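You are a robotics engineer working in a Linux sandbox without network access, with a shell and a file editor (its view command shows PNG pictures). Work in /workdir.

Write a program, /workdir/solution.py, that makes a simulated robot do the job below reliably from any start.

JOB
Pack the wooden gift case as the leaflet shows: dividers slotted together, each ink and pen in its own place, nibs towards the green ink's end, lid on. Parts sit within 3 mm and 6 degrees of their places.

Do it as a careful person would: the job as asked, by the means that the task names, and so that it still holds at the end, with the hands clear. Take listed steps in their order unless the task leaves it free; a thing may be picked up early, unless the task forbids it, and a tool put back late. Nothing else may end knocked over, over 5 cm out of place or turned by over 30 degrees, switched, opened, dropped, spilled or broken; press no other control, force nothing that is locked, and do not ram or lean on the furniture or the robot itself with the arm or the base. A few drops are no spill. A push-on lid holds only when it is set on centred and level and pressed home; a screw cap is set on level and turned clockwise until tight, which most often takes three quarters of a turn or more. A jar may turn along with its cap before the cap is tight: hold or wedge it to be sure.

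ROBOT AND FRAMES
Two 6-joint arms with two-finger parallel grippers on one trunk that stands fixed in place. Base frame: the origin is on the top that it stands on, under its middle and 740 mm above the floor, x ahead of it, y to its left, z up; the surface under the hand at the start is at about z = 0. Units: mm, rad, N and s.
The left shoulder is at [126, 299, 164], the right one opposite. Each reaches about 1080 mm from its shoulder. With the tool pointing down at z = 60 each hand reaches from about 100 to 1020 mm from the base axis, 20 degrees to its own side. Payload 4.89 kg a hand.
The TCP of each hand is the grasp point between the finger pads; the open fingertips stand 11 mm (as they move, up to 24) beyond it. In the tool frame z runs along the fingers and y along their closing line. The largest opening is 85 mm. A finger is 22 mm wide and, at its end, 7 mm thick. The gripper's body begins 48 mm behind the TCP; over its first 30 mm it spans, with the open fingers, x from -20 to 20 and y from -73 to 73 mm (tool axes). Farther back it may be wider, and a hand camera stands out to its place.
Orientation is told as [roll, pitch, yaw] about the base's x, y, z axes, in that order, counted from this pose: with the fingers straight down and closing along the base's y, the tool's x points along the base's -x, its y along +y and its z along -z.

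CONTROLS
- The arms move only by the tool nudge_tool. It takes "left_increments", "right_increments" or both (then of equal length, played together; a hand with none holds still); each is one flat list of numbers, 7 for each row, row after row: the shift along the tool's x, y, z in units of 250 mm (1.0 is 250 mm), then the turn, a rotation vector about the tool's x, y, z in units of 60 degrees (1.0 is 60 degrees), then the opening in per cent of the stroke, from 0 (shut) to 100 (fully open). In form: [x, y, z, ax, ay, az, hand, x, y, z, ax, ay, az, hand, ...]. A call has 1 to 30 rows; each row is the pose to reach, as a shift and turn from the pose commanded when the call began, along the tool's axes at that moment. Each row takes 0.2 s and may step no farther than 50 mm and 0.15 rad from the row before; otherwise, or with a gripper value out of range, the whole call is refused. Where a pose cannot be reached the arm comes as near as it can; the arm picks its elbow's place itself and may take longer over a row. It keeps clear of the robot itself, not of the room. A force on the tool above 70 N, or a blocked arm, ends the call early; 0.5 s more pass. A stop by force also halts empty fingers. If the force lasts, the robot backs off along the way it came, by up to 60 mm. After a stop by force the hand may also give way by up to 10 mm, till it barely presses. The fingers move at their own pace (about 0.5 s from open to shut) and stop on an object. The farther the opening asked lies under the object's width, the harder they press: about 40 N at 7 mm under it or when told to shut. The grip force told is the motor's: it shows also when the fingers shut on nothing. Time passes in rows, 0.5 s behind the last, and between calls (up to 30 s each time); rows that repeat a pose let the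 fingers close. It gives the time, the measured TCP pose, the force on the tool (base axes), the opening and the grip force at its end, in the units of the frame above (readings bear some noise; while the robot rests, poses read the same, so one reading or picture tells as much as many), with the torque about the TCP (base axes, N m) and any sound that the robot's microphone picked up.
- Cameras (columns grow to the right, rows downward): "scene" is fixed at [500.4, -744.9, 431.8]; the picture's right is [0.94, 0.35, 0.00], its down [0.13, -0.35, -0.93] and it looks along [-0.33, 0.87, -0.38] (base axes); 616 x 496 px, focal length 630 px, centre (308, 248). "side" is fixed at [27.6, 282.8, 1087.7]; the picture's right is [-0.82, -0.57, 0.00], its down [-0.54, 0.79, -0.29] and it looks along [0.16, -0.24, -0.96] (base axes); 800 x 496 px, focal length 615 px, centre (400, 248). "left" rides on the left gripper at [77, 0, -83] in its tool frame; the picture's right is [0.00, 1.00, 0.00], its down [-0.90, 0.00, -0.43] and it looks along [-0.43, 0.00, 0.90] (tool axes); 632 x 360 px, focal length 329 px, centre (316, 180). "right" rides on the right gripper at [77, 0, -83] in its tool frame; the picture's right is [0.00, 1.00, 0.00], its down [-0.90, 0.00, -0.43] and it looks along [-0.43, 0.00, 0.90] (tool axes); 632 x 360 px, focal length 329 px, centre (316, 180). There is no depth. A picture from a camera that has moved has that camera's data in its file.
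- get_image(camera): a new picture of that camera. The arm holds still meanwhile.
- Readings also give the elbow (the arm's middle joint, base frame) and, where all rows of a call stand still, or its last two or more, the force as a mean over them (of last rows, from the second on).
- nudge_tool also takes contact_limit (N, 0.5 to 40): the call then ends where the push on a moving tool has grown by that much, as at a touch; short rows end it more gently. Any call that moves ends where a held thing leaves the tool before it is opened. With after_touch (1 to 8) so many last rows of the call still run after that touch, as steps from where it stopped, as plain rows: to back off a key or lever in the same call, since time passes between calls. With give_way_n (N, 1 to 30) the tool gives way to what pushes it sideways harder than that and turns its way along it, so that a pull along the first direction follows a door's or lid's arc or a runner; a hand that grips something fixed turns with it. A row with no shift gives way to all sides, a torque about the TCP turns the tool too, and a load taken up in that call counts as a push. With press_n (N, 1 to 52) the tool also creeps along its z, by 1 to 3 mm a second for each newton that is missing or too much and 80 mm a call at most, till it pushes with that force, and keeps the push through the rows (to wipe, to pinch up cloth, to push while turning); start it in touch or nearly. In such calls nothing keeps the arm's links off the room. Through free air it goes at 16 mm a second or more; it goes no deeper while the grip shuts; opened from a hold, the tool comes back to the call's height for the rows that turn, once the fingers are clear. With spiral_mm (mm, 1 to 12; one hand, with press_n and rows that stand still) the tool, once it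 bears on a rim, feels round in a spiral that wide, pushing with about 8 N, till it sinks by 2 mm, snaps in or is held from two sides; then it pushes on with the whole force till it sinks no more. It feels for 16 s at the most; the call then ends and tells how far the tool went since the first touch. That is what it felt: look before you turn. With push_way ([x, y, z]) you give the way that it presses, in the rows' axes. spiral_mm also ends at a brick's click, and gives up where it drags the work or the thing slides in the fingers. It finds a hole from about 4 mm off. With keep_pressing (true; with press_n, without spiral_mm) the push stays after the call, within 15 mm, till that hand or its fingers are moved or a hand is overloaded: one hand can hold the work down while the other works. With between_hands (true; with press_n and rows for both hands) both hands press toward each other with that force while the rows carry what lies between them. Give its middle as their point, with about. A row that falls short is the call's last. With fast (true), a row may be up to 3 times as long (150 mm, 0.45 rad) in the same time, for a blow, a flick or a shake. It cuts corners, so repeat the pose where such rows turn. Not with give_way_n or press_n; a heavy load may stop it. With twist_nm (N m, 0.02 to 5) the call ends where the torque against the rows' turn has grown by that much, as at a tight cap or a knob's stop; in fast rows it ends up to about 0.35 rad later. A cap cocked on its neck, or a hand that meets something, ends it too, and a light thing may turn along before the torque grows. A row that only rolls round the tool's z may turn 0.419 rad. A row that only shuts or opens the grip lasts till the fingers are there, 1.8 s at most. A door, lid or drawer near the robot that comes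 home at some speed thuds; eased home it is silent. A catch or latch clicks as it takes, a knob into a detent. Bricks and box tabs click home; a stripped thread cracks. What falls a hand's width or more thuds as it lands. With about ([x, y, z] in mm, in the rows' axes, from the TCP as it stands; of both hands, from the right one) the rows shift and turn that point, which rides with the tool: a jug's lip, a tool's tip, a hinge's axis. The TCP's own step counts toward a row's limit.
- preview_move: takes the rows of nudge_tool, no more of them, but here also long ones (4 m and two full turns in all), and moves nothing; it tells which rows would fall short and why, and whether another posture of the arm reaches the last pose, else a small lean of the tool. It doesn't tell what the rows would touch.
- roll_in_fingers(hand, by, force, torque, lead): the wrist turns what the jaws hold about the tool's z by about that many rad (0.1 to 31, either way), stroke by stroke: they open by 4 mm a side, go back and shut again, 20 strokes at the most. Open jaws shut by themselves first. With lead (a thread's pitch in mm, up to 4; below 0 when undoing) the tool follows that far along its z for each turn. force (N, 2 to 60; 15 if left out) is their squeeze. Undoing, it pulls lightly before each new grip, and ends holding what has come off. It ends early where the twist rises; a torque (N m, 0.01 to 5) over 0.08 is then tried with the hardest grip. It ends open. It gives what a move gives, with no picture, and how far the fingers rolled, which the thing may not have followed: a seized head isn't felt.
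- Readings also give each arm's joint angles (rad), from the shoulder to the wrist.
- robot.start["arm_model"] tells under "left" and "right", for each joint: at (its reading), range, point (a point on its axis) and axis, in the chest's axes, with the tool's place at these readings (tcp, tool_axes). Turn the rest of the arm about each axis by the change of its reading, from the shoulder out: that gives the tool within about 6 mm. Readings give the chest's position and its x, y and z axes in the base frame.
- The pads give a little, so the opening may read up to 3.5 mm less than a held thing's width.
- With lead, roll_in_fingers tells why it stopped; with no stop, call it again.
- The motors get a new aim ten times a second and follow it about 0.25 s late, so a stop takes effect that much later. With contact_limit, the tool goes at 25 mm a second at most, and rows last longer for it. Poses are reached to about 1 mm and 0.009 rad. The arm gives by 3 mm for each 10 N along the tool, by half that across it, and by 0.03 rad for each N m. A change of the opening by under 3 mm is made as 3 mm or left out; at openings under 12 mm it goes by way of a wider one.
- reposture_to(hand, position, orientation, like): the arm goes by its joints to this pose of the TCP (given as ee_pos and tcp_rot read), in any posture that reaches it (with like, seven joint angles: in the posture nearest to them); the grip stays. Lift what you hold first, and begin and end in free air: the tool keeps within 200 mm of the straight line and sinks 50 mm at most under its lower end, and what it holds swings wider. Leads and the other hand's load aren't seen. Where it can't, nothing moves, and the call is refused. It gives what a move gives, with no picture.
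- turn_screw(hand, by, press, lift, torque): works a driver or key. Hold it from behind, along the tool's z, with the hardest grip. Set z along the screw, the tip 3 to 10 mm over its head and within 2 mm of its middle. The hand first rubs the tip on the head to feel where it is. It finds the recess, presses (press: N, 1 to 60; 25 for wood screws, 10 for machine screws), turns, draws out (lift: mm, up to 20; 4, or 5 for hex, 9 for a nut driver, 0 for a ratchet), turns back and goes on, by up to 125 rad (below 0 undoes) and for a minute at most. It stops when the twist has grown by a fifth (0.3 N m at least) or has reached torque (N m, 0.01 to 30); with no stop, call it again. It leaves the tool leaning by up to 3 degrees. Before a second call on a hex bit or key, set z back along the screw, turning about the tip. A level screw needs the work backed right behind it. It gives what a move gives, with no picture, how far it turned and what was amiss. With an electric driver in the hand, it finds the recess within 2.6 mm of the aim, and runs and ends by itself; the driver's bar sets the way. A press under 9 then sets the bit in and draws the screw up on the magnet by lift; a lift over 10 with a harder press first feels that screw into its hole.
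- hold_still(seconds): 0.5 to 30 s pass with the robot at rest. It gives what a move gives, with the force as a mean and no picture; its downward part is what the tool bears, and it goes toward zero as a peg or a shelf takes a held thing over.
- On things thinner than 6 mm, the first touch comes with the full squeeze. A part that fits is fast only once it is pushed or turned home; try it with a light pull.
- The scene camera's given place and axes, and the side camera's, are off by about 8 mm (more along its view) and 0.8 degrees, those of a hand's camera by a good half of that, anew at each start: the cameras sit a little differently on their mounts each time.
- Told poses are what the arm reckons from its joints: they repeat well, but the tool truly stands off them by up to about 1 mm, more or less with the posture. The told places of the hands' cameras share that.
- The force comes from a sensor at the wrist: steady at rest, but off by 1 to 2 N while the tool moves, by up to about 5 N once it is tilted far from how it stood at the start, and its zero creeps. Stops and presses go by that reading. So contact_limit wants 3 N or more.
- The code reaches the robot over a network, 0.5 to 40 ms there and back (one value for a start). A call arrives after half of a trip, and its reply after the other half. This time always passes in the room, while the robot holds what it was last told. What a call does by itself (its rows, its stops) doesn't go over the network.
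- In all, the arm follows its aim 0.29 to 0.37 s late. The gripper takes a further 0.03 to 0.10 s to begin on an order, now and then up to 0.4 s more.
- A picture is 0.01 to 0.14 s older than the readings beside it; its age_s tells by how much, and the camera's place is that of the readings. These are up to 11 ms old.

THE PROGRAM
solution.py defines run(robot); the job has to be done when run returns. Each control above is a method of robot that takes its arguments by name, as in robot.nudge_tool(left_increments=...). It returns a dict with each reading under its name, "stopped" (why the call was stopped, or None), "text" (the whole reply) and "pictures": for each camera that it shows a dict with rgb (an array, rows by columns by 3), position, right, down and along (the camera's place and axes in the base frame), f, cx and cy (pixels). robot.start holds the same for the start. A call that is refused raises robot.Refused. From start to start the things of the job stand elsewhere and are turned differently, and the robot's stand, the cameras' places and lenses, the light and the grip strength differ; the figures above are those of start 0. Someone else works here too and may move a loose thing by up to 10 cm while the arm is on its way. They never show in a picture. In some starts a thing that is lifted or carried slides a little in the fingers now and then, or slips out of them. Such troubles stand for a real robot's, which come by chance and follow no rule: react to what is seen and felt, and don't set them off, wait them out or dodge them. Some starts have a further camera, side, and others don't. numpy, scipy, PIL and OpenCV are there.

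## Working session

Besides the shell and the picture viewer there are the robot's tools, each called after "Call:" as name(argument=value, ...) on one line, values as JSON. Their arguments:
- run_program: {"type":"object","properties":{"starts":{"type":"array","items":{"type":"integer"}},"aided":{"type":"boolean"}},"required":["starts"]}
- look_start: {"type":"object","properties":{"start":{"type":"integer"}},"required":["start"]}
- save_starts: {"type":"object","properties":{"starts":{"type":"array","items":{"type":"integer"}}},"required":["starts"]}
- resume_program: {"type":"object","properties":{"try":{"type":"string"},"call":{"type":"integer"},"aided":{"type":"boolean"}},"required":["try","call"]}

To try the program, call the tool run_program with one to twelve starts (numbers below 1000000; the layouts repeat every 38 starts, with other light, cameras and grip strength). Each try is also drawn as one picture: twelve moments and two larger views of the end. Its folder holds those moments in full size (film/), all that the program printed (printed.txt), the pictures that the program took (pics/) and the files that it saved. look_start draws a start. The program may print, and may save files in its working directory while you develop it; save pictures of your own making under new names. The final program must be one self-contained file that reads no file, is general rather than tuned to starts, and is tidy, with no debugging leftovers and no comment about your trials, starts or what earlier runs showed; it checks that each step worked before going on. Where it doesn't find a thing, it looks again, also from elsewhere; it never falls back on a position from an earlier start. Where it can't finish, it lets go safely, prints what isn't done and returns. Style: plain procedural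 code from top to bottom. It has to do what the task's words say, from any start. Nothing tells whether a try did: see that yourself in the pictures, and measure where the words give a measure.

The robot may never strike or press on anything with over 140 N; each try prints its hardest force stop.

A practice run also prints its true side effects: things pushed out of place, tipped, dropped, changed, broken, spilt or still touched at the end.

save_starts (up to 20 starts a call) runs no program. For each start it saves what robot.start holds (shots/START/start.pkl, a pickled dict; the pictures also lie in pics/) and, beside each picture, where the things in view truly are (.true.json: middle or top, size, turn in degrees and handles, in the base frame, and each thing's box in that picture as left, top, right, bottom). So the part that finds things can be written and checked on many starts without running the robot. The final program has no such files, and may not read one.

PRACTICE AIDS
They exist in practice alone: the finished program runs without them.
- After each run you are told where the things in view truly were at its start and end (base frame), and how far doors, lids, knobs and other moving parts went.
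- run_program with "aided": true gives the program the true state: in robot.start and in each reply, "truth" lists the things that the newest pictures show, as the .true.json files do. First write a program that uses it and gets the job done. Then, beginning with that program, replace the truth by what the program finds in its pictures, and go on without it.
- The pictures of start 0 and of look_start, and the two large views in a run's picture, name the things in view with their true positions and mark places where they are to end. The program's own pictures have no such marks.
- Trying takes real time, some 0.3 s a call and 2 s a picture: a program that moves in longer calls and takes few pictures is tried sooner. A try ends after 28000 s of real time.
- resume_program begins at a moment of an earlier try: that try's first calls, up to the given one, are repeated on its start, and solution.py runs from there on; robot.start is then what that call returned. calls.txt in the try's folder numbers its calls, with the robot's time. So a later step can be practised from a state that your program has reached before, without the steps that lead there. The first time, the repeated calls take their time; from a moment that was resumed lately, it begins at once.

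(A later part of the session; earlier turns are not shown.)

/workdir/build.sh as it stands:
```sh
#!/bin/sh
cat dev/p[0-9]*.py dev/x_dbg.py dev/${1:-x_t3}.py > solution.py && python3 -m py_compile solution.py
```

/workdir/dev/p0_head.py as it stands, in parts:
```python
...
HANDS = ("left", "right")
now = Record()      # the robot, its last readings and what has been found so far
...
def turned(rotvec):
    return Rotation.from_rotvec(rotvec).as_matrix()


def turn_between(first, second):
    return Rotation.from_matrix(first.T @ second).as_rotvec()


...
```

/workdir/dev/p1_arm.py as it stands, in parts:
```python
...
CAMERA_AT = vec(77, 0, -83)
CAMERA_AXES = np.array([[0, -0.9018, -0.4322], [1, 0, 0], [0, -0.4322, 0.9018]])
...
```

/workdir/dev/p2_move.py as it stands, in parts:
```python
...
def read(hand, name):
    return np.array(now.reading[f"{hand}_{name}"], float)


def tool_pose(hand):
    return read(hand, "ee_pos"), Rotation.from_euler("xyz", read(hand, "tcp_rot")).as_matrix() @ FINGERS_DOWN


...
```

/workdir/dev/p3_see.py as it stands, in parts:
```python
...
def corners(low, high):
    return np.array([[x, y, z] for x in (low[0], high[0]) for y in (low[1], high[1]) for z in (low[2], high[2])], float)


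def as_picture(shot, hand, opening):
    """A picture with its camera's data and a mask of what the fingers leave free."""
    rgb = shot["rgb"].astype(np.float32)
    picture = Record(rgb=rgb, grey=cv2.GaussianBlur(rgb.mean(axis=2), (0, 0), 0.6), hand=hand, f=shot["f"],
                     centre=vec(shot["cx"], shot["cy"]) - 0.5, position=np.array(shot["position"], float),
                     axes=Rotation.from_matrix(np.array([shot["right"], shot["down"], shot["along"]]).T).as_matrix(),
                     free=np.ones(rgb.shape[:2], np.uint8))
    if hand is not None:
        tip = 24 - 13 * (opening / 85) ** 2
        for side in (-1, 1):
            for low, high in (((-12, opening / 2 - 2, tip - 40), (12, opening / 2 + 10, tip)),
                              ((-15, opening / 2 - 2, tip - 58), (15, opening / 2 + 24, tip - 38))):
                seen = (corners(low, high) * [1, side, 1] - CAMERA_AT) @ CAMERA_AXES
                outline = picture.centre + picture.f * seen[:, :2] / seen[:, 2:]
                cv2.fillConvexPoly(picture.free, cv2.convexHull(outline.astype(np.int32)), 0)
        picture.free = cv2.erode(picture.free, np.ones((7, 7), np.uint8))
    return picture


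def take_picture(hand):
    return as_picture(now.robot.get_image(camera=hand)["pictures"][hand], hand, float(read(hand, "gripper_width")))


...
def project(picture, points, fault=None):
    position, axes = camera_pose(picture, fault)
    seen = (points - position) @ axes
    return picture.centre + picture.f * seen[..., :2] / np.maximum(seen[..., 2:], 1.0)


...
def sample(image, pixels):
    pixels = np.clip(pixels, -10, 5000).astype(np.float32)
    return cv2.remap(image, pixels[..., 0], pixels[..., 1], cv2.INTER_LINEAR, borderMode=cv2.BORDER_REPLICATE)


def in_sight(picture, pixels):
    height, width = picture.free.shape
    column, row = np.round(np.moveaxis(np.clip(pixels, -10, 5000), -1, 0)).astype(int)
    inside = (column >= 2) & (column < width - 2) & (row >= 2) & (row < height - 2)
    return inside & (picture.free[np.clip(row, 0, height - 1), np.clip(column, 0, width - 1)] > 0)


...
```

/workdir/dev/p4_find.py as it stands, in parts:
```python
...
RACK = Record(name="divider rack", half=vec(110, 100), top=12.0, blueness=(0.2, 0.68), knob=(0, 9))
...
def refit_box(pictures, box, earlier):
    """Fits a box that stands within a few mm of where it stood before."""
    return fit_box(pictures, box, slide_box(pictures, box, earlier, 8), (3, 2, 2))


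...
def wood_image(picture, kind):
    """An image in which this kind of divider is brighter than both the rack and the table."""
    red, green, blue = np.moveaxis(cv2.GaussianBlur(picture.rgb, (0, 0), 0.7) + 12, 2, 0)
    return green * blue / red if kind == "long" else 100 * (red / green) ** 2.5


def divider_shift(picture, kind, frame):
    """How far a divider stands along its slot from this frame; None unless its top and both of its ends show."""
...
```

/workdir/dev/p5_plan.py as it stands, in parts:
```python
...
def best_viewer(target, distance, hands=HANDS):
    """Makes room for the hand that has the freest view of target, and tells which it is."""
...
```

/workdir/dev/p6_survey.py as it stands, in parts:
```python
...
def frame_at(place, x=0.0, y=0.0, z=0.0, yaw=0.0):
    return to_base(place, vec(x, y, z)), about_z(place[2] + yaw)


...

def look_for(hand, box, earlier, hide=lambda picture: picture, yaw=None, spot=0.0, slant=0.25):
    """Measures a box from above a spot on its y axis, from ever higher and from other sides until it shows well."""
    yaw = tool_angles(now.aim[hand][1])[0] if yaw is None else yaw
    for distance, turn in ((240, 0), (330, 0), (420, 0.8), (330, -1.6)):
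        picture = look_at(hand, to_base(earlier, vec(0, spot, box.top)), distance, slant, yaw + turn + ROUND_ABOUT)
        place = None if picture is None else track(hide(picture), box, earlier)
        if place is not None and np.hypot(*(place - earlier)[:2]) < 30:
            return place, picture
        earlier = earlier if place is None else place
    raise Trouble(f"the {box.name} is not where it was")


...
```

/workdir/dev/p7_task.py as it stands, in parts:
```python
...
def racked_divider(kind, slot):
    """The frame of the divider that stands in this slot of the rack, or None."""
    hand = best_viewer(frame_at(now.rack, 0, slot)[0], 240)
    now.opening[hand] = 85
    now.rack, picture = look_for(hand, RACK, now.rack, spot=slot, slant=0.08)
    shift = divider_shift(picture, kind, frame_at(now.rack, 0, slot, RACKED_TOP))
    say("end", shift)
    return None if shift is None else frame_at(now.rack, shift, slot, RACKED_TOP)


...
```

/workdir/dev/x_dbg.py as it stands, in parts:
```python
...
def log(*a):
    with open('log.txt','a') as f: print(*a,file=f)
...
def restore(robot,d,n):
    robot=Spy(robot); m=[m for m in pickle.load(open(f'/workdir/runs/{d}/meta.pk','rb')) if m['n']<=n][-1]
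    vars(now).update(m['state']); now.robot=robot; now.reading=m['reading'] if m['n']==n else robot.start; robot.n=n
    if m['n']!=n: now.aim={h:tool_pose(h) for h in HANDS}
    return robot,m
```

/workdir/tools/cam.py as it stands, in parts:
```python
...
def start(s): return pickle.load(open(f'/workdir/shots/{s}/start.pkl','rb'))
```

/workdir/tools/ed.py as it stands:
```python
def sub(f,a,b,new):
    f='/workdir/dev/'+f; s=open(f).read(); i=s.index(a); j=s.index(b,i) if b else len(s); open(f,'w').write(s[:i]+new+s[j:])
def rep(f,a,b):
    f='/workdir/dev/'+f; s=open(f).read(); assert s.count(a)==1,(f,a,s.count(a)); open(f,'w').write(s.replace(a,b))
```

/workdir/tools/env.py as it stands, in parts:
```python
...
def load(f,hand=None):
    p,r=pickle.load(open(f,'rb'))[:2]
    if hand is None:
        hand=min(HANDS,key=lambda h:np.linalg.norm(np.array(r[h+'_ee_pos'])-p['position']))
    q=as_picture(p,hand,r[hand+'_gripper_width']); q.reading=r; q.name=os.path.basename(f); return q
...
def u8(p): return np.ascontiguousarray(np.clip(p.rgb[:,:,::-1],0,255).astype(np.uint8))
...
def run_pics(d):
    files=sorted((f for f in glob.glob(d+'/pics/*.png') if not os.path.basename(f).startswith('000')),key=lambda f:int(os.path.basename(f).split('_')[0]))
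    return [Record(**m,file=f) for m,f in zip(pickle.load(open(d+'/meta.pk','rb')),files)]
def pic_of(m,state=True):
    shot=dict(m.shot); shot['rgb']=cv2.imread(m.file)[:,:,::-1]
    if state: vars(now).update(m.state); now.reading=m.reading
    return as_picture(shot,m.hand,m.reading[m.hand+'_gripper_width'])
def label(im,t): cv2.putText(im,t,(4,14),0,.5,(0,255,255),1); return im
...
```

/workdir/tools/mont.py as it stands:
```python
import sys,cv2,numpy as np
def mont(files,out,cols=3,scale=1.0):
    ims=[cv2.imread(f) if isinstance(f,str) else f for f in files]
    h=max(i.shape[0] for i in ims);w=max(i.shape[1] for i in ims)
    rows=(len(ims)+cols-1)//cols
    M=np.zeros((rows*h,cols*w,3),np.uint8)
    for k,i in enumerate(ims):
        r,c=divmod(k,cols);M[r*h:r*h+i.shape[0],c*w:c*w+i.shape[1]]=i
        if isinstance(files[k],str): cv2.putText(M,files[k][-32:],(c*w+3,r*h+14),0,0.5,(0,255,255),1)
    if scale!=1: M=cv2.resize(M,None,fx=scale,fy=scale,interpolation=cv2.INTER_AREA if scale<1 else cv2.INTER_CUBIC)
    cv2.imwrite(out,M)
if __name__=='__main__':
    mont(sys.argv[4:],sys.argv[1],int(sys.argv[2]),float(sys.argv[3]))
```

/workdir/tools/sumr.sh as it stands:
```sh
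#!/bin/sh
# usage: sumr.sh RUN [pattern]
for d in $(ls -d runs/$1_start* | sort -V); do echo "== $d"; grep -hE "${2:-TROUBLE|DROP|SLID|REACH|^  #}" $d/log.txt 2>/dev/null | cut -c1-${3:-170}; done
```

```bash
cd /workdir && python3 - <<'E'
exec(open('tools/env.py').read())
for d in ('11','6','33'):
    M=run_pics('runs/022_start'+d)
    ms=[m for m in M if m.tag=='set_divider']
    m=ms[0]; p=pic_of(m); f=frame_at(refit_box([p],RACK,now.rack).place,0,now.slots['long'][0],33)
    im=np.log(wood_image(p,'long'))
    for side in (-1,1):
        pts=np.array([f[0]+side*a*f[1][:,0] for a in np.arange(84,96,1.)]); px=project(p,pts)
        print(d,side,in_sight(p,px).astype(int),sample(im,px[None]).round(2))
    print(divider_shift(p,'long',f),now.mk)
E
```

```text
11 -1 [1 1 1 1 1 1 1 1 1 1 1 1] [[4.92 4.93 4.95 4.97 4.97 4.81 4.36 4.3  4.3  4.29 4.29 4.3 ]]
11 1 [0 0 0 0 0 0 0 0 0 0 0 0] [[4.82 4.83 4.83 4.82 4.84 4.74 4.3  4.14 4.17 4.17 4.18 4.19]]
None 0.0
6 -1 [1 1 1 1 1 1 1 1 1 1 1 1] [[4.99 4.99 4.99 4.96 4.95 4.86 4.58 4.47 4.47 4.46 4.44 4.45]]
6 1 [0 0 0 0 0 0 0 0 0 0 0 0] [[4.29 4.29 4.26 4.24 4.24 4.08 3.59 3.5  3.52 3.59 3.62 3.66]]
None 0.0
33 -1 [1 1 1 1 1 1 1 1 1 1 1 1] [[5.11 5.11 5.11 5.1  5.09 4.99 4.7  4.59 4.55 4.55 4.58 4.59]]
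33 1 [1 0 0 0 0 0 0 0 0 0 0 0] [[5.09 5.08 5.06 5.05 5.06 4.94 4.64 4.57 4.38 3.58 3.42 3.56]]
None 0.0
```

```bash
cd /workdir && python3 - <<'E'
exec(open('tools/env.py').read())
ims=[]
for d in ('11','33'):
    M=run_pics('runs/022_start'+d)
    ms=[m for m in M if m.tag=='set_divider']
    m=ms[0]; p=pic_of(m); im=u8(p); print(m.reading[m.hand+'_gripper_width'])
    c,_=cv2.findContours(1-p.free,cv2.RETR_LIST,cv2.CHAIN_APPROX_NONE); cv2.drawContours(im,c,-1,(0,255,0),1); ims.append(im)
cv2.imwrite('/tmp/a.png',np.hstack(ims))
E
```

```text
85.0
85.1
```

View /tmp/a.png

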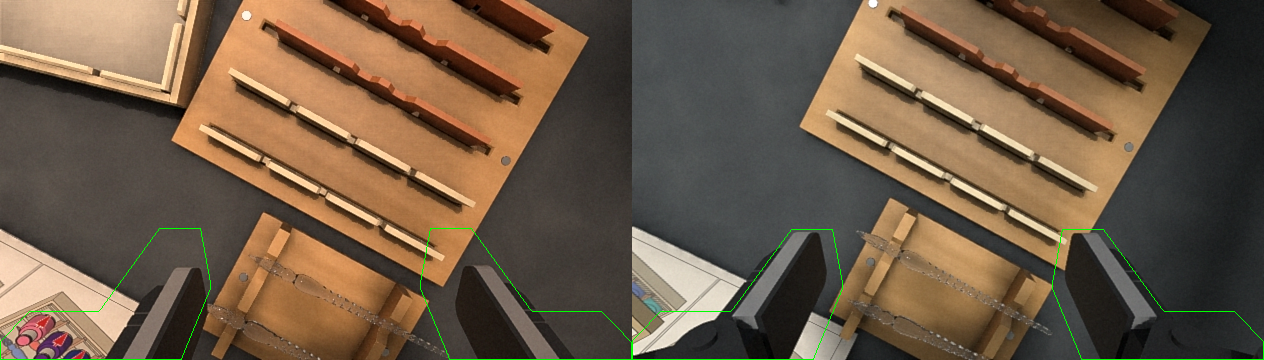

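```bash
cd /workdir && python3 - <<'E'
exec(open('tools/env.py').read())
for n in list(range(0,38,3))+[11]:
    s=pickle.load(open(f'shots/{n}/start.pkl','rb')); now.reading=s; out=[]
    for h in HANDS:
        p=s['pictures'][h]; P,R=tool_pose(h); A=R.T@np.array([p['right'],p['down'],p['along']]).T
        out+=[((np.array(p['position'])-P)@R).round(0),np.degrees(turn_between(CAMERA_AXES,A)).round(1),round(p['f']),p['rgb'].shape[:2]]
    print(n,*out)
E
grep -n "CAMERA_A" dev/p*.py | cut -c1-160
```

```text
0 [ 77.   1. -83.] [-0.  0. -0.] 329 (360, 632) [ 77.   0. -84.] [-0. -0. -0.] 329 (360, 632)
3 [ 76.   0. -83.] [0.1 0.  0. ] 329 (360, 632) [ 77.   0. -83.] [ 0.1 -0.  -0. ] 329 (360, 632)
6 [ 77.  -1. -83.] [0.2 0.  0. ] 329 (360, 632) [ 77.  -0. -84.] [ 0.2 -0.   0. ] 329 (360, 632)
9 [ 78.   0. -83.] [ 0.2 -0.   0. ] 329 (360, 632) [ 77.  -0. -83.] [ 0.1 -0.   0.1] 329 (360, 632)
12 [ 77.  -0. -83.] [ 0.1  0.1 -0.1] 329 (360, 632) [ 77.  -0. -83.] [ 0.2  0.  -0.1] 329 (360, 632)
15 [ 78.   0. -83.] [0.2 0.1 0. ] 329 (360, 632) [ 77.   0. -84.] [ 0.1  0.1 -0.1] 329 (360, 632)
18 [ 76.   0. -83.] [ 0.1  0.  -0. ] 329 (360, 632) [ 76.   0. -83.] [ 0.1 -0.  -0. ] 329 (360, 632)
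21 [ 78.  -0. -83.] [ 0. -0.  0.] 329 (360, 632) [ 77.  -0. -84.] [0.1 0.  0. ] 329 (360, 632)
24 [ 78.  -1. -83.] [ 0.1 -0.  -0. ] 329 (360, 632) [ 77.  -0. -84.] [ 0.1 -0.1 -0.1] 329 (360, 632)
27 [ 78.   0. -83.] [ 0. -0.  0.] 329 (360, 632) [ 77.  -0. -84.] [0. 0. 0.] 329 (360, 632)
30 [ 78.   1. -83.] [ 0.1  0.1 -0.1] 329 (360, 632) [ 77.   0. -84.] [ 0.1 -0.  -0. ] 329 (360, 632)
33 [ 77.  -1. -83.] [ 0.1 -0.   0.1] 329 (360, 632) [ 77.  -1. -84.] [0.1 0.  0.1] 329 (360, 632)
36 [ 78.   0. -83.] [ 0.  -0.  -0.1] 329 (360, 632) [ 77.   0. -83.] [ 0.1 -0.   0. ] 329 (360, 632)
11 [ 76.  -0. -83.] [ 0.2 -0.   0. ] 329 (360, 632) [ 76.   0. -83.] [ 0.1 -0.  -0. ] 329 (360, 632)
dev/p1_arm.py:9:CAMERA_AT = vec(77, 0, -83)
dev/p1_arm.py:10:CAMERA_AXES = np.array([[0, -0.9018, -0.4322], [1, 0, 0], [0, -0.4322, 0.9018]])
dev/p3_see.py:20:                seen = (corners(low, high) * [1, side, 1] - CAMERA_AT) @ CAMERA_AXES
dev/p5_plan.py:54:    return target - axes @ (CAMERA_AXES @ vec(aside, 0, distance) + CAMERA_AT), axes
dev/p6_survey.py:16:        pose = vec(x + shift[0], y + shift[1], 430) - axes @ CAMERA_AT, axes
```

```bash
cd /workdir && python3 - <<'E'
exec(open('tools/env.py').read())
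ims=[]
for d in ('11','33'):
    M=run_pics('runs/022_start'+d)
    print([(m.hand[0],round(m.reading[m.hand+'_gripper_width'])) for m in M])
    row=[]
    for m in (M[0],M[8],[m for m in M if m.tag=='set_divider'][0],M[-1]):
        p=pic_of(m); im=u8(p); c,_=cv2.findContours(1-p.free,cv2.RETR_LIST,cv2.CHAIN_APPROX_NONE); cv2.drawContours(im,c,-1,(0,255,0),1)
        P,R=tool_pose(m.hand)
        row.append(label(cv2.resize(im,None,fx=.6,fy=.6),m.hand+str(((p.position-P)@R).round())+str(np.degrees(turn_between(CAMERA_AXES,R.T@p.axes)).round(1))))
    ims.append(np.hstack(row))
cv2.imwrite('/tmp/a.png',np.vstack(ims))
E
```

```text
[('r', 85), ('r', 85), ('r', 85), ('r', 85), ('r', 85), ('l', 85), ('l', 85), ('l', 85), ('l', 85), ('l', 85), ('l', 85), ('l', 85), ('l', 85), ('l', 85), ('l', 85), ('l', 85), ('l', 85), ('r', 85), ('r', 85), ('r', 85), ('r', 85), ('r', 85), ('r', 85), ('r', 85), ('r', 85), ('l', 85), ('l', 85), ('l', 85), ('l', 85), ('l', 85), ('l', 85), ('l', 85), ('l', 85), ('l', 85), ('l', 85), ('l', 85)]
[('r', 85), ('r', 85), ('r', 85), ('r', 85), ('r', 85), ('l', 85), ('l', 85), ('l', 85), ('l', 85), ('l', 85), ('l', 85), ('l', 85), ('l', 85), ('l', 85), ('l', 85), ('l', 85), ('l', 85), ('r', 85), ('r', 85), ('r', 85), ('r', 85), ('r', 85), ('r', 85), ('r', 85), ('r', 85), ('l', 85), ('l', 85), ('l', 85), ('l', 85), ('l', 85), ('l', 85), ('l', 85), ('l', 85), ('l', 85), ('l', 85), ('l', 85)]
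```

View /tmp/a.png

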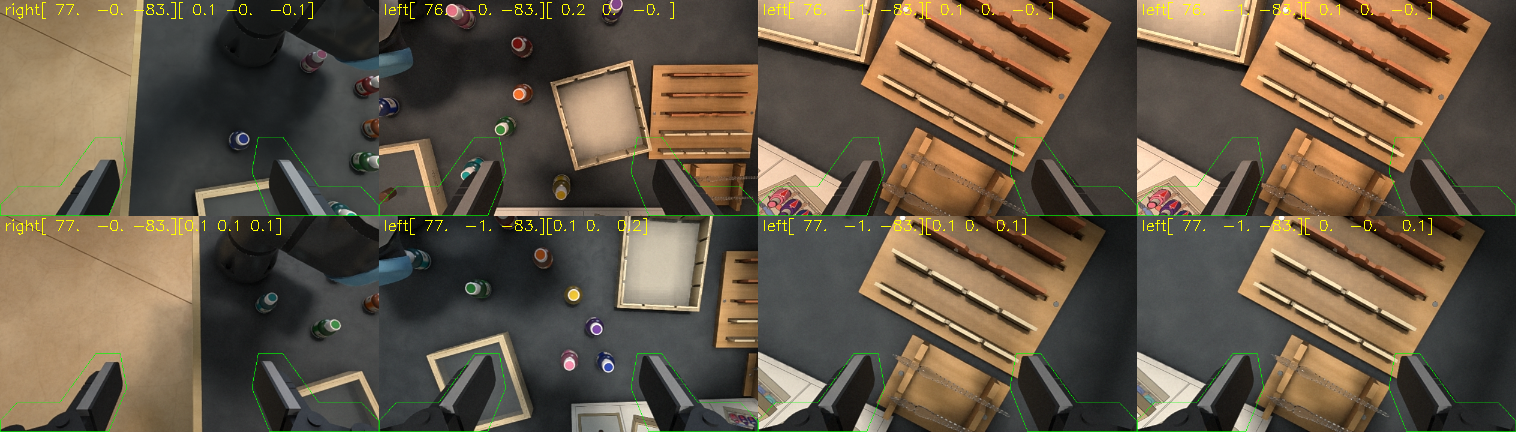

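```bash
cd /workdir && python3 - <<'E'
exec(open('tools/ed.py').read())
rep('p3_see.py',"""        tip = 24 - 13 * (opening / 85) ** 2
""","""        tip, fault = 24 - 13 * (opening / 85) ** 2, now.mount_fault.get(hand, np.zeros(6))
""")
rep('p3_see.py',"seen = (corners(low, high) * [1, side, 1] - CAMERA_AT) @ CAMERA_AXES\n","seen = ((corners(low, high) * [1, side, 1] - CAMERA_AT) @ CAMERA_AXES - fault[:3]) @ turned(fault[3:])\n")
E
python3 - <<'E'
exec(open('/workdir/tools/env.py').read())
ims=[]
for d in ('022_start11','022_start33','022_start6','022_start20','021_start0','021_start2','021_start3','021_start24','021_start28'):
    M=run_pics('/workdir/runs/'+d)
    m=[m for m in M if m.tag=='set_divider'][0]
    p=pic_of(m); im=u8(p); c,_=cv2.findContours(1-p.free,cv2.RETR_LIST,cv2.CHAIN_APPROX_NONE); cv2.drawContours(im,c,-1,(0,255,0),1)
    print(d,now.mount_fault[m.hand][:3].round(1),np.degrees(now.mount_fault[m.hand][3:]).round(2))
    ims.append(cv2.resize(im[150:],None,fx=.7,fy=.7))
cv2.imwrite('/tmp/a.png',np.vstack([np.hstack(ims[k:k+3]) for k in (0,3,6)]))
E
```

```text
022_start11 [-5.4 -6.   7.1] [0.44 0.18 0.39]
022_start33 [0.6 3.3 2.8] [ 0.11  0.09 -0.25]
022_start6 [ 1.3 -2.8 -3. ] [-0.07  0.61  0.12]
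022_start20 [-2.4  0.7  4.1] [-0.29 -0.01  0.23]
021_start0 [ 0.1  1.7 -4.5] [-0.04  0.09  0.07]
021_start2 [ 2.7  1.1 -1.1] [0.04 0.36 0.11]
021_start3 [1.6 2.8 5.9] [ 0.14 -0.22 -0.  ]
021_start24 [ -0.7  -1.8 -11.3] [-0.29  0.02 -0.19]
021_start28 [-1.9 -0.5  2.1] [-0.26 -0.14 -0.32]
```

View /tmp/a.png

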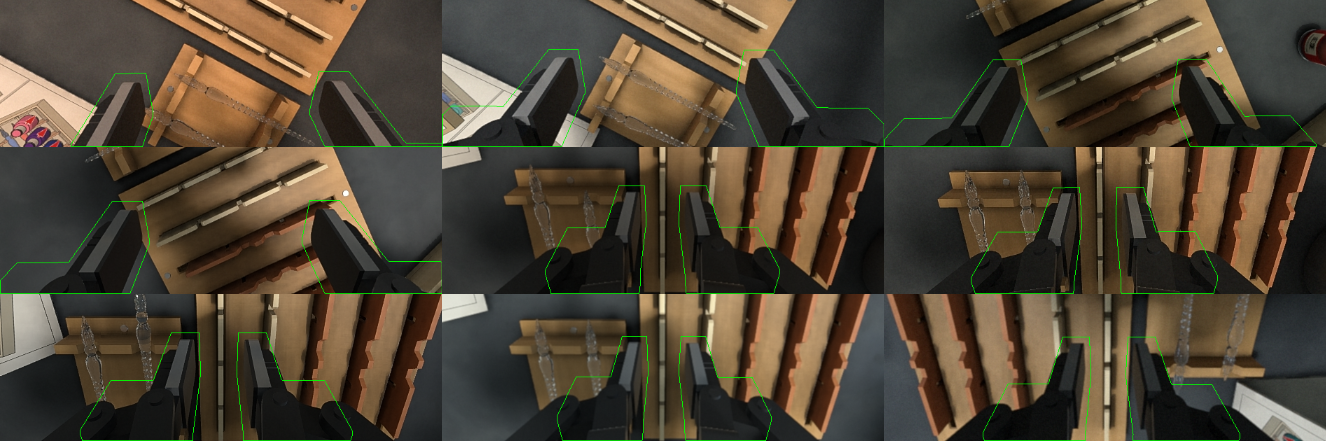

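```bash
cd /workdir && python3 - <<'E'
exec(open('tools/ed.py').read())
rep('p6_survey.py',"yaw=None, spot=0.0, slant=0.25):","yaw=None, spot=0.0, slant=0.25, nearest=240):")
rep('p6_survey.py',"((240, 0), (330, 0), (420, 0.8), (330, -1.6))","((nearest, 0), (330, 0), (420, 0.8), (330, -1.6))")
rep('p7_task.py',"""    hand = best_viewer(frame_at(now.rack, 0, slot)[0], 240)
    now.opening[hand] = 85
    now.rack, picture = look_for(hand, RACK, now.rack, spot=slot, slant=0.08)
""","""    hand = best_viewer(frame_at(now.rack, 0, slot)[0], 285)
    now.opening[hand] = 85
    now.rack, picture = look_for(hand, RACK, now.rack, spot=slot, slant=0.08, nearest=285)
""")
E
./build.sh
```

```text
(no output)
```

Call:
run_program(starts=[6,20,33,11], aided=true)

```text
start 6: the program ran to its end; ended at 777 s after 517 calls; force stops 0; side effects: none; picture: runs/023_start6/film.png
truly, at the start (base frame, mm): wooden gift case middle [126.0, 176.0, 18.0], turned -74.0 degrees; long divider middle [365.0, 400.0, 19.0], turned -90.0 degrees; long divider middle [405.0, 400.0, 19.0], turned -90.0 degrees; notched divider middle [245.0, 400.0, 19.0], turned -90.0 degrees; notched divider middle [285.0, 400.0, 19.0], turned -90.0 degrees; notched divider middle [325.0, 400.0, 19.0], turned -90.0 degrees; small red ink bottle middle [279.0, 195.0, 26.0], turned 137.0 degrees; small orange ink bottle middle [108.0, -250.0, 26.0], turned 17.0 degrees; small yellow ink bottle middle [412.0, 199.0, 26.0], turned 130.0 degrees; small green ink bottle middle [285.0, 56.0, 26.0], turned 140.0 degrees; small teal ink bottle middle [174.0, -166.0, 26.0], turned 102.0 degrees; small blue ink bottle middle [209.0, -10.0, 26.0], turned 9.0 degrees; small purple ink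 bottle middle [296.0, -132.0, 26.0], turned -86.0 degrees; small pink ink bottle middle [316.0, -11.0, 26.0], turned 155.0 degrees; blue gift pen middle [468.0, 440.0, 23.0], turned -90.0 degrees; red gift pen middle [512.0, 439.0, 23.0], turned -77.0 degrees
truly, at the end (base frame, mm): wooden gift case middle [134.0, 169.0, 18.0], turned -74.0 degrees; long divider middle [164.0, 178.0, 20.0], turned -74.0 degrees; long divider middle [103.0, 160.0, 20.0], turned -74.0 degrees; notched divider middle [145.0, 127.0, 20.0], turned 16.0 degrees; notched divider middle [121.0, 211.0, 20.0], turned -164.0 degrees; notched divider middle [133.0, 168.0, 20.0], turned -164.0 degrees; small red ink bottle middle [100.0, 90.0, 31.0], turned 62.0 degrees; small orange ink bottle middle [87.0, 132.0, 31.0], turned 63.0 degrees; small yellow ink bottle middle [76.0, 174.0, 31.0], turned 76.0 degrees; small green ink bottle middle [64.0, 217.0, 31.0], turned 66.0 degrees; small teal ink bottle middle [203.0, 121.0, 31.0], turned 128.0 degrees; small blue ink bottle middle [191.0, 162.0, 31.0], turned 35.0 degrees; small purple ink bottle middle [179.0, 205.0, 31.0], turned -80.0 degrees; small pink ink bottle middle [167.0, 247.0, 31.0], turned 121.0 degrees; blue gift pen middle [122.0, 164.0, 30.0], turned 107.0 degrees; red gift pen middle [146.0, 171.0, 30.0], turned 107.0 degrees
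The case is packed and closed.

start 20: the program ran to its end; ended at 956 s after 602 calls; force stops 0; side effects: none; picture: runs/023_start20/film.png
truly, at the start (base frame, mm): wooden gift case middle [164.0, 150.0, 18.0], turned 113.0 degrees; long divider middle [365.0, 400.0, 19.0], turned -90.0 degrees; long divider middle [405.0, 400.0, 19.0], turned -90.0 degrees; notched divider middle [245.0, 400.0, 19.0], turned -90.0 degrees; notched divider middle [285.0, 400.0, 19.0], turned -90.0 degrees; notched divider middle [325.0, 400.0, 19.0], turned -90.0 degrees; small red ink bottle middle [332.0, 33.0, 26.0], turned 51.0 degrees; small orange ink bottle middle [257.0, -145.0, 26.0], turned -17.0 degrees; small yellow ink bottle middle [259.0, -308.0, 26.0], turned -65.0 degrees; small green ink bottle middle [112.0, -23.0, 26.0], turned -167.0 degrees; small teal ink bottle middle [181.0, -225.0, 26.0], turned 46.0 degrees; small blue ink bottle middle [308.0, -246.0, 26.0], turned -98.0 degrees; small purple ink bottle middle [384.0, 198.0, 26.0], turned -125.0 degrees; small pink ink bottle middle [107.0, -120.0, 26.0], turned 179.0 degrees; blue gift pen middle [468.0, 440.0, 23.0], turned -90.0 degrees; red gift pen middle [512.0, 440.0, 23.0], turned -90.0 degrees
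truly, at the end (base frame, mm): wooden gift case middle [168.0, 151.0, 18.0], turned 113.0 degrees; long divider middle [198.0, 164.0, 20.0], turned 113.0 degrees; long divider middle [139.0, 139.0, 20.0], turned 113.0 degrees; notched divider middle [185.0, 111.0, 20.0], turned 23.0 degrees; notched divider middle [151.0, 192.0, 20.0], turned -157.0 degrees; notched divider middle [168.0, 151.0, 20.0], turned -157.0 degrees; small red ink bottle middle [144.0, 69.0, 31.0], turned 84.0 degrees; small orange ink bottle middle [127.0, 110.0, 31.0], turned 36.0 degrees; small yellow ink bottle middle [110.0, 149.0, 31.0], turned 48.0 degrees; small green ink bottle middle [93.0, 190.0, 31.0], turned 126.0 degrees; small teal ink bottle middle [243.0, 111.0, 31.0], turned 159.0 degrees; small blue ink bottle middle [226.0, 151.0, 31.0], turned -47.0 degrees; small purple ink bottle middle [209.0, 192.0, 31.0], turned -131.0 degrees; small pink ink bottle middle [192.0, 233.0, 31.0], turned -148.0 degrees; blue gift pen middle [157.0, 145.0, 30.0], turned 111.0 degrees; red gift pen middle [181.0, 155.0, 30.0], turned 108.0 degrees
notched divider 3: the divider did not touch the liner
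The case is packed and closed.

start 33: the program ran to its end; ended at 793 s after 539 calls; force stops 0; side effects: none; picture: runs/023_start33/film.png
truly, at the start (base frame, mm): wooden gift case middle [197.0, 107.0, 18.0], turned -3.0 degrees; long divider middle [315.0, 350.0, 19.0], turned -90.0 degrees; long divider middle [355.0, 350.0, 19.0], turned -90.0 degrees; notched divider middle [195.0, 350.0, 19.0], turned -90.0 degrees; notched divider middle [235.0, 350.0, 19.0], turned -90.0 degrees; notched divider middle [275.0, 350.0, 19.0], turned -90.0 degrees; small red ink bottle middle [113.0, -201.0, 26.0], turned -84.0 degrees; small orange ink bottle middle [190.0, -131.0, 26.0], turned 78.0 degrees; small yellow ink bottle middle [263.0, -69.0, 26.0], turned 144.0 degrees; small green ink bottle middle [251.0, -262.0, 26.0], turned -60.0 degrees; small teal ink bottle middle [193.0, -384.0, 26.0], turned -35.0 degrees; small blue ink bottle middle [405.0, 0.0, 26.0], turned 120.0 degrees; small purple ink bottle middle [329.0, -25.0, 26.0], turned 180.0 degrees; small pink ink bottle middle [401.0, -77.0, 26.0], turned -130.0 degrees; blue gift pen middle [418.0, 390.0, 23.0], turned -90.0 degrees; red gift pen middle [461.0, 408.0, 23.0], turned -98.0 degrees
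truly, at the end (base frame, mm): wooden gift case middle [196.0, 108.0, 18.0], turned -3.0 degrees; long divider middle [197.0, 140.0, 20.0], turned 177.0 degrees; long divider middle [194.0, 76.0, 20.0], turned 177.0 degrees; notched divider middle [240.0, 106.0, 20.0], turned -93.0 degrees; notched divider middle [152.0, 111.0, 20.0], turned -93.0 degrees; notched divider middle [196.0, 108.0, 20.0], turned -93.0 degrees; small red ink bottle middle [258.0, 51.0, 31.0], turned -47.0 degrees; small orange ink bottle middle [215.0, 53.0, 31.0], turned 95.0 degrees; small yellow ink bottle middle [171.0, 55.0, 31.0], turned 162.0 degrees; small green ink bottle middle [128.0, 58.0, 31.0], turned 157.0 degrees; small teal ink bottle middle [265.0, 159.0, 31.0], turned -58.0 degrees; small blue ink bottle middle [221.0, 161.0, 31.0], turned 137.0 degrees; small purple ink bottle middle [177.0, 163.0, 31.0], turned -163.0 degrees; small pink ink bottle middle [133.0, 165.0, 31.0], turned -72.0 degrees; blue gift pen middle [196.0, 95.0, 30.0], turned -175.0 degrees; red gift pen middle [198.0, 120.0, 30.0], turned 154.0 degrees
The case is packed and closed.

start 11: the program ran to its end; ended at 754 s after 517 calls; force stops 0; side effects: none; picture: runs/023_start11/film.png
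truly, at the start (base frame, mm): wooden gift case middle [329.0, -15.0, 18.0], turned -165.0 degrees; long divider middle [365.0, 200.0, 19.0], turned -90.0 degrees; long divider middle [405.0, 200.0, 19.0], turned -90.0 degrees; notched divider middle [245.0, 200.0, 19.0], turned -90.0 degrees; notched divider middle [285.0, 200.0, 19.0], turned -90.0 degrees; notched divider middle [325.0, 200.0, 19.0], turned -90.0 degrees; small red ink bottle middle [188.0, -175.0, 26.0], turned 16.0 degrees; small orange ink bottle middle [280.0, -177.0, 26.0], turned -110.0 degrees; small yellow ink bottle middle [482.0, -100.0, 26.0], turned 99.0 degrees; small green ink bottle middle [347.0, -214.0, 26.0], turned 91.0 degrees; small teal ink bottle middle [440.0, -287.0, 26.0], turned 59.0 degrees; small blue ink bottle middle [306.0, -463.0, 26.0], turned 98.0 degrees; small purple ink bottle middle [122.0, 2.0, 26.0], turned 83.0 degrees; small pink ink bottle middle [131.0, -288.0, 26.0], turned 160.0 degrees; blue gift pen middle [466.0, 255.0, 23.0], turned -92.0 degrees; red gift pen middle [512.0, 240.0, 23.0], turned -90.0 degrees
truly, at the end (base frame, mm): wooden gift case middle [323.0, -14.0, 18.0], turned -168.0 degrees; long divider middle [330.0, -45.0, 20.0], turned 12.0 degrees; long divider middle [316.0, 17.0, 20.0], turned 12.0 degrees; notched divider middle [280.0, -23.0, 20.0], turned -78.0 degrees; notched divider middle [366.0, -5.0, 20.0], turned -78.0 degrees; notched divider middle [323.0, -14.0, 20.0], turned -78.0 degrees; small red ink bottle middle [247.0, 24.0, 31.0], turned 29.0 degrees; small orange ink bottle middle [290.0, 33.0, 31.0], turned -38.0 degrees; small yellow ink bottle middle [332.0, 43.0, 31.0], turned 112.0 degrees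; small green ink bottle middle [376.0, 53.0, 31.0], turned 123.0 degrees; small teal ink bottle middle [270.0, -82.0, 31.0], turned 91.0 degrees; small purple ink bottle middle [357.0, -62.0, 31.0], turned -64.0 degrees; blue gift pen middle [319.0, -3.0, 30.0], turned 11.0 degrees; red gift pen middle [325.0, -26.0, 30.0], turned -1.0 degrees; window lid middle [322.0, -15.0, 56.0], turned -167.0 degrees
The case is packed and closed.
```

```bash
cd /workdir && ls runs/023_start20 | head -20; tools/sumr.sh 023; grep -n -B12 -A16 TROUBLE runs/023_start20/log.txt | cut -c1-150; for s in 6 20 33 11; do grep -hE "\] (end|wall|short|touch) " runs/023_start$s/log.txt | head -22 | awk '{printf "%s %s; ",$3,$4}'; echo; done
```

```text
calls.txt
film
film.png
log.txt
meta.pk
pics
printed.txt
solution.py
== runs/023_start6
== runs/023_start11
== runs/023_start20
  SLID #138 long divider [0.7 1.  1.7] tilt 0 z 89 w 4.0
  SLID #235 notched divider [1.3 0.5 1.6] tilt 2 z 68 w 4.0
[240 356s] TROUBLE notched divider 3 the divider did not touch the liner
  SLID #243 notched divider [1.2 0.2 3.1] tilt 0 z 119 w 4.0
== runs/023_start33
34-[203 285s] wall -2.63
35-[204 290s] short -0.68
36-[210 298s] ends 0.47072193 0.33957624
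37-[210 298s] end -0.0
38-[213 307s] notched 80 right 2.7 12.38 -0.45
39-[224 331s] case [-0.18 -4.86] -6.01 0.72 0.54
40-[228 337s] touch 6.55
41-[231 338s] case [-0.06  0.82] 2.75 0.77 0.62
42-[234 344s] wall -2.74
43-  SLID #235 notched divider [1.3 0.5 1.6] tilt 2 z 68 w 4.0
44-[235 346s] short 19.97
45-[240 356s] touch -4.8
46:[240 356s] TROUBLE notched divider 3 the divider did not touch the liner
47-[240 356s] STEP notched divider 3
48-  SLID #243 notched divider [1.2 0.2 3.1] tilt 0 z 119 w 4.0
49-[254 387s] ends 0.5459363 0.3472724
50-[254 387s] end -0.35
51-[257 396s] notched 80 right 2.7 12.28 -0.45
52-[267 414s] case [-0.75 -1.45] 7.1 0.56 0.41
53-[277 426s] touch 0.07
54-[280 427s] case [-0.21 -0.3 ] 1.14 0.74 0.58
55-[283 433s] wall -2.46
56-[284 438s] short -0.77
57-[297 458s] pen 0.113923654 0.1858756 [468.17 438.73   4.71]
58-[308 483s] case [-0.19 -0.6 ] 2.96 0.95 0.69
59-[310 489s] short -0.47 5.2
60-[324 507s] pens [(0.122, [-2.1, 12.1])] [[-1.3, 11.7, 30.0], [131.2, -430.5, 23.0]]
61-[340 533s] pens [(0.136, [-0.1, 12.1])] [[-0.2, 12.1, 30.0], [131.4, -430.5, 23.0]]
62-[349 547s] pen 0.11411321 0.18521865 [512.17 438.62   4.71]
end -0.05; touch 0.2; wall -2.35; short -0.9; end -0.1; touch 0.1; wall -2.34; short -0.37; end -0.15; touch 0.01; wall -2.13; short -0.6; end -0.05; touch -0.17; wall -2.79; short -0.46; end -0.2; touch -0.2; wall -2.71; short -0.47; short -0.37; short -0.07; 
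end 0.05; touch -0.0; wall -2.38; short -0.37; end 0.25; touch 0.6; wall -2.98; short -0.34; end 0.05; touch 0.01; wall -2.83; short -0.4; end 0.1; touch 0.2; wall -2.63; short -0.68; end -0.0; touch 6.55; wall -2.74; short 19.97; touch -4.8; end -0.35; 
end 0.05; touch -0.15; wall -2.84; short -0.5; end 0.05; touch -0.1; wall -2.51; short -0.47; end -0.05; touch -0.0; wall -2.45; short -0.4; end 0.1; touch -0.1; wall -2.22; short -0.41; end 0.05; touch 0.18; wall -2.74; short -0.5; short -0.43; short -0.13; 
end 0.05; touch 0.13; wall -2.93; short -0.77; end 0.1; touch 0.03; wall -2.25; short -0.45; end 0.05; touch -0.3; wall -2.22; short -0.6; end 0.05; touch -0.28; wall -1.91; short -0.41; end 0.1; touch -0.02; wall -2.3; short -0.48; short -0.15; short -0.23; 
```

```bash
cd /workdir && sed -n '224,242p' runs/023_start20/calls.txt | cut -c1-260; python3 - <<'E'
exec(open('/workdir/tools/env.py').read())
M=run_pics('/workdir/runs/023_start20')
ims=[]
for m in M:
    if 195<m.n<285:
        c=[t for t in m.truth if 'case' in t['name']]
        print(m.n,m.hand,m.state['case'].round(2),c and (c[0]['centre'],c[0]['yaw']),np.round(m.reading[m.hand+'_force'],1))
        if m.n in (224,231,267,280): ims.append(label(u8(pic_of(m)),str(m.n)))
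cv2.imwrite('/tmp/a.png',np.vstack([np.hstack(ims[:2]),np.hstack(ims[2:4])]))
E
```

```text
224 330.6 s get_image
225 330.7 s preview_move
226 332.1 s nudge_tool
227 335.2 s nudge_tool
228 336.9 s nudge_tool
229 336.9 s preview_move
230 338.3 s nudge_tool
231 338.4 s get_image
232 339.6 s nudge_tool
233 342.5 s nudge_tool
234 344.3 s nudge_tool
235 346.3 s nudge_tool
236 349.5 s nudge_tool
237 349.6 s preview_move
238 351.0 s nudge_tool
239 354.9 s nudge_tool
240 356.5 s nudge_tool
241 358.0 s nudge_tool
242 358.0 s preview_move
200 left [161.24 149.79   1.97] ([162.0, 150.0, 18.0], 113.0) [ 0.1  0.3 -0.4]
210 left [161.55 150.07   1.97] ([165.0, 151.0, 18.0], 112.0) [-0.3 -0.6 -0.5]
224 right [161.55 150.07   1.97] ([165.0, 151.0, 18.0], 112.0) [-1.4  1.  -1.4]
231 right [166.1  151.78   1.96] ([165.0, 151.0, 18.0], 112.0) [-1.3 -0.4 -0.9]
254 left [165.37 151.41   1.96] ([166.0, 151.0, 18.0], 113.0) [-0.7  0.   0.2]
267 right [165.37 151.41   1.96] ([166.0, 151.0, 18.0], 113.0) [-1.8  1.2 -1.6]
271 right [165.37 151.41   1.96] ([166.0, 151.0, 18.0], 113.0) [ 0.  -1.1 -0.1]
280 right [166.52 151.13   1.97] ([167.0, 151.0, 18.0], 113.0) [-1.1  0.5 -0.8]
```

View /tmp/a.png

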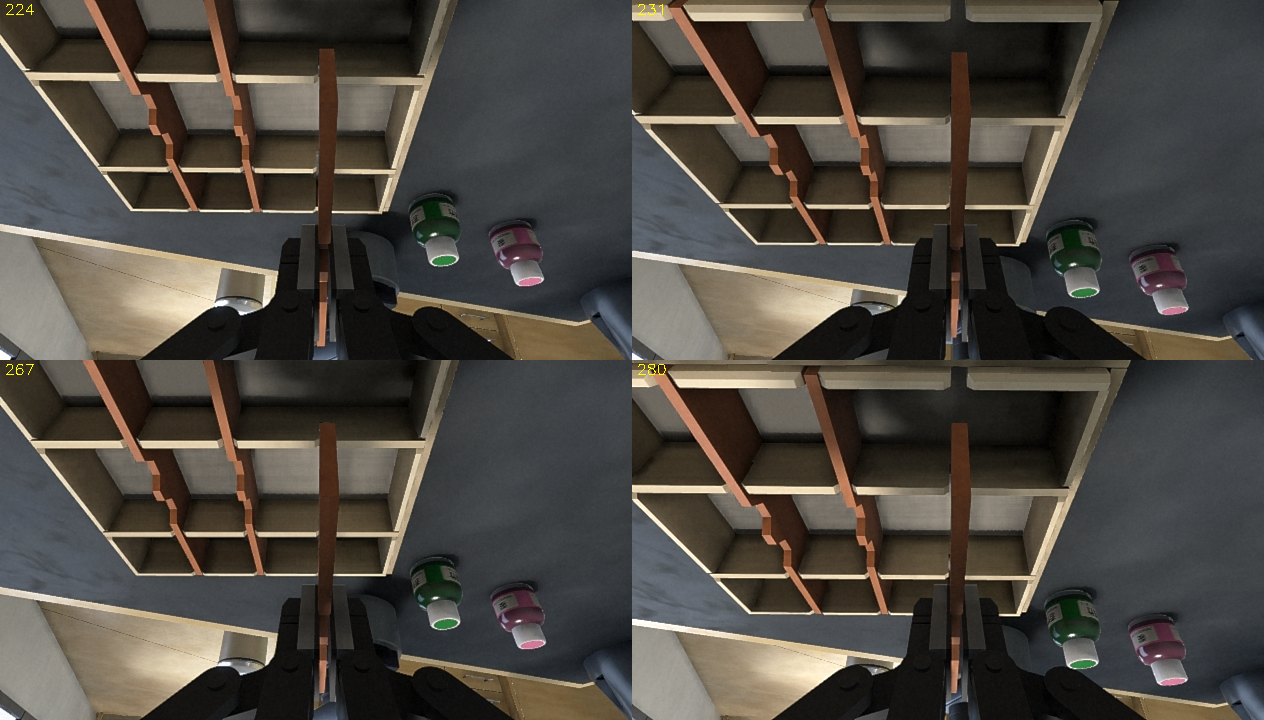

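```bash
cd /workdir && cat dev/x_r.py; cat > dev/x_r.py <<'E'
def run(robot):
    print(robot.start['text'][:1200])
    robot,m=restore(robot,'023_start20',227); robot.loud=True
    r=robot.hold_still(seconds=1); print(r['right_force'],r['right_moment'],r['right_ee_pos'])
    for t in r['truth']['things'] if isinstance(r['truth'],dict) else r['truth']:
        if 'divider' in t['name'] or 'case' in t['name']: print({k:t[k] for k in ('name','centre','yaw','tilt','foot_top_z')})
    take_picture('right'); robot.get_image(camera='scene')
E
./build.sh x_r
```

```text
def run(robot):
    robot,m=restore(robot,'012_start2',101); robot.loud=True; hand='left'; half=89.5
    now.case=fit_box([snap(hand,'a')],CASE,now.case,(5,3,2,2)).place
    P,R=now.aim[hand]
    held=(now.load[hand][4,:3]-[0,0,15],grip(0,0,0,0)[1]); held=(now.load[hand][4,:3]-held[1]@vec(0,0,-15),held[1])
    seat=min([frame_at(now.case,0,y,SHELF,t) for y in(32,-32) for t in (0,np.pi)],key=lambda f:np.linalg.norm(tool_for(held,f)[0]-P))
    say(held[0],tool_for(held,seat)[0]-P,now.case)
    corner = vec(-half, 0, -DIVIDER_HEIGHT)
    def pose(inward, height, tilt):
        axes = seat[1] @ turned([0, -tilt, 0])
        return tool_for(held, (seat[0] + seat[1] @ (corner + [inward, 0, height]) - axes @ corner, axes))
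    go(hand,*pose(1.2,34,0)); snap(hand,'b')
    for w in [pose(1.2,30,0),pose(1.2,28,0),pose(1.2, 26.5, 0), pose(1.3, 23, 0.018),pose(1.4, 20, 0.036), pose(-1.4, 20, 0.036), pose(-2.4, 15, 0.036)]:
        s=feel_way(hand,[w],1.3,10); P,R=tool_pose(hand)
        say(s,(P-w[0])@seat[1],1000*turn_between(w[1],R)); p=snap(hand,'c'); f=fit_box([p],CASE,now.case,(5,3,2,2)); say('case',to_local(now.case,np.append(f.place[:2],0)),1000*(f.place[2]-now.case[2]))
        if s>2: break
```

Call:
resume_program(try="023_start20", call=227, aided=true)

```text
start 20: the program ran to its end; ended at 337 s after 3 calls; force stops 0; side effects: gift cross1 is still touched; picture: runs/024_start20/film.png
truly, at the start (base frame, mm): wooden gift case middle [164.0, 150.0, 18.0], turned 113.0 degrees; long divider middle [365.0, 400.0, 19.0], turned -90.0 degrees; long divider middle [405.0, 400.0, 19.0], turned -90.0 degrees; notched divider middle [245.0, 400.0, 19.0], turned -90.0 degrees; notched divider middle [285.0, 400.0, 19.0], turned -90.0 degrees; notched divider middle [325.0, 400.0, 19.0], turned -90.0 degrees; small red ink bottle middle [332.0, 33.0, 26.0], turned 51.0 degrees; small orange ink bottle middle [257.0, -145.0, 26.0], turned -17.0 degrees; small yellow ink bottle middle [259.0, -308.0, 26.0], turned -65.0 degrees; small green ink bottle middle [112.0, -23.0, 26.0], turned -167.0 degrees; small teal ink bottle middle [181.0, -225.0, 26.0], turned 46.0 degrees; small blue ink bottle middle [308.0, -246.0, 26.0], turned -98.0 degrees; small purple ink bottle middle [384.0, 198.0, 26.0], turned -125.0 degrees; small pink ink bottle middle [107.0, -120.0, 26.0], turned 179.0 degrees; blue gift pen middle [468.0, 440.0, 23.0], turned -90.0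 degrees; red gift pen middle [512.0, 440.0, 23.0], turned -90.0 degrees
truly, at the end (base frame, mm): wooden gift case middle [165.0, 151.0, 18.0], turned 112.0 degrees; long divider middle [195.0, 163.0, 20.0], turned 112.0 degrees; long divider middle [136.0, 139.0, 20.0], turned 113.0 degrees; notched divider middle [199.0, 70.0, 55.0], turned 22.0 degrees; notched divider middle [149.0, 192.0, 20.0], turned -157.0 degrees; notched divider middle [166.0, 151.0, 20.0], turned -158.0 degrees; small red ink bottle middle [332.0, 33.0, 26.0], turned 51.0 degrees; small orange ink bottle middle [257.0, -145.0, 26.0], turned -17.0 degrees; small yellow ink bottle middle [259.0, -308.0, 26.0], turned -65.0 degrees; small green ink bottle middle [112.0, -23.0, 26.0], turned -167.0 degrees; small teal ink bottle middle [181.0, -225.0, 26.0], turned 46.0 degrees; small blue ink bottle middle [308.0, -246.0, 26.0], turned -98.0 degrees; small purple ink bottle middle [384.0, 198.0, 26.0], turned -125.0 degrees; small pink ink bottle middle [107.0, -120.0, 26.0], turned 179.0 degrees; blue gift pen middle [468.0, 440.0, 23.0], turned -90.0 degrees; red gift pen middle [512.0, 440.0, 23.0], turned -90.0 degrees
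clock: 335.2
left_ee_pos: [-50.6, 621.3, 320.6]
left_tcp_rot: [-0.002, -0.002, 2.702]
left_force: [0.4, 0.7, -0.1]
left_moment: [-0.1, 0.06, 0.0]
left_gripper_width: 85.2
left_gripper_force: 0.1
left_joint angles: [-2.698, -0.766, 0.0, 2.1, 1.333, 1.569, 0.003]
left_elbow: [328.9, 300.1, 470.0]
right_ee_pos: [212.1, 75.8, 78.1]
right_tcp_rot: [0.0, -0.447, -2.751]
right_force: [-1.7, 0.8, -1.4]
right_moment: [-0.13, -0.12, 0.1]
right_gripper_width: 4.0
right_gripper_force: 36.7
right_joint angles: [0.906, 0.386, 0.0, 1.789, 1.78, 1.356, -2.669]
right_elbow: [153.0, -290.0, 558.1]
right joints allow a turn about the tool's z of: [5.585, -0.349]
chest position: [0.1, 0.0, 164.1]
chest axes: [[1.0, 0.0, 0.0], [0.0, 1.0, 0.0], [0.0, 0.0, 1.0]]
stopped in row 13 (right hand): the force on the tool changed by as much as was asked; the commanded pose now lies on the row's line, as far along as the tool got
[-1.7, 0.4, -1.2] [-0.1, -0.13, 0.09] [212.1, 75.8, 78.2]
{'name': 'wooden gift case', 'centre': [165.0, 151.0, 18.0], 'yaw': 112.0, 'tilt': 0, 'foot_top_z': [0.0, 35.0]}
{'name': 'long divider', 'centre': [195.0, 163.0, 20.0], 'yaw': 112.0, 'tilt': 0, 'foot_top_z': [5.0, 34.0]}
{'name': 'long divider', 'centre': [136.0, 139.0, 20.0], 'yaw': 113.0, 'tilt': 0, 'foot_top_z': [5.0, 34.0]}
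{'name': 'notched divider', 'centre': [199.0, 70.0, 55.0], 'yaw': 22.0, 'tilt': 2, 'foot_top_z': [37.0, 73.0]}
{'name': 'notched divider', 'centre': [149.0, 192.0, 20.0], 'yaw': -157.0, 'tilt': 0, 'foot_top_z': [5.0, 34.0]}
{'name': 'notched divider', 'centre': [166.0, 151.0, 20.0], 'yaw': -158.0, 'tilt': 0, 'foot_top_z': [5.0, 34.0]}
```

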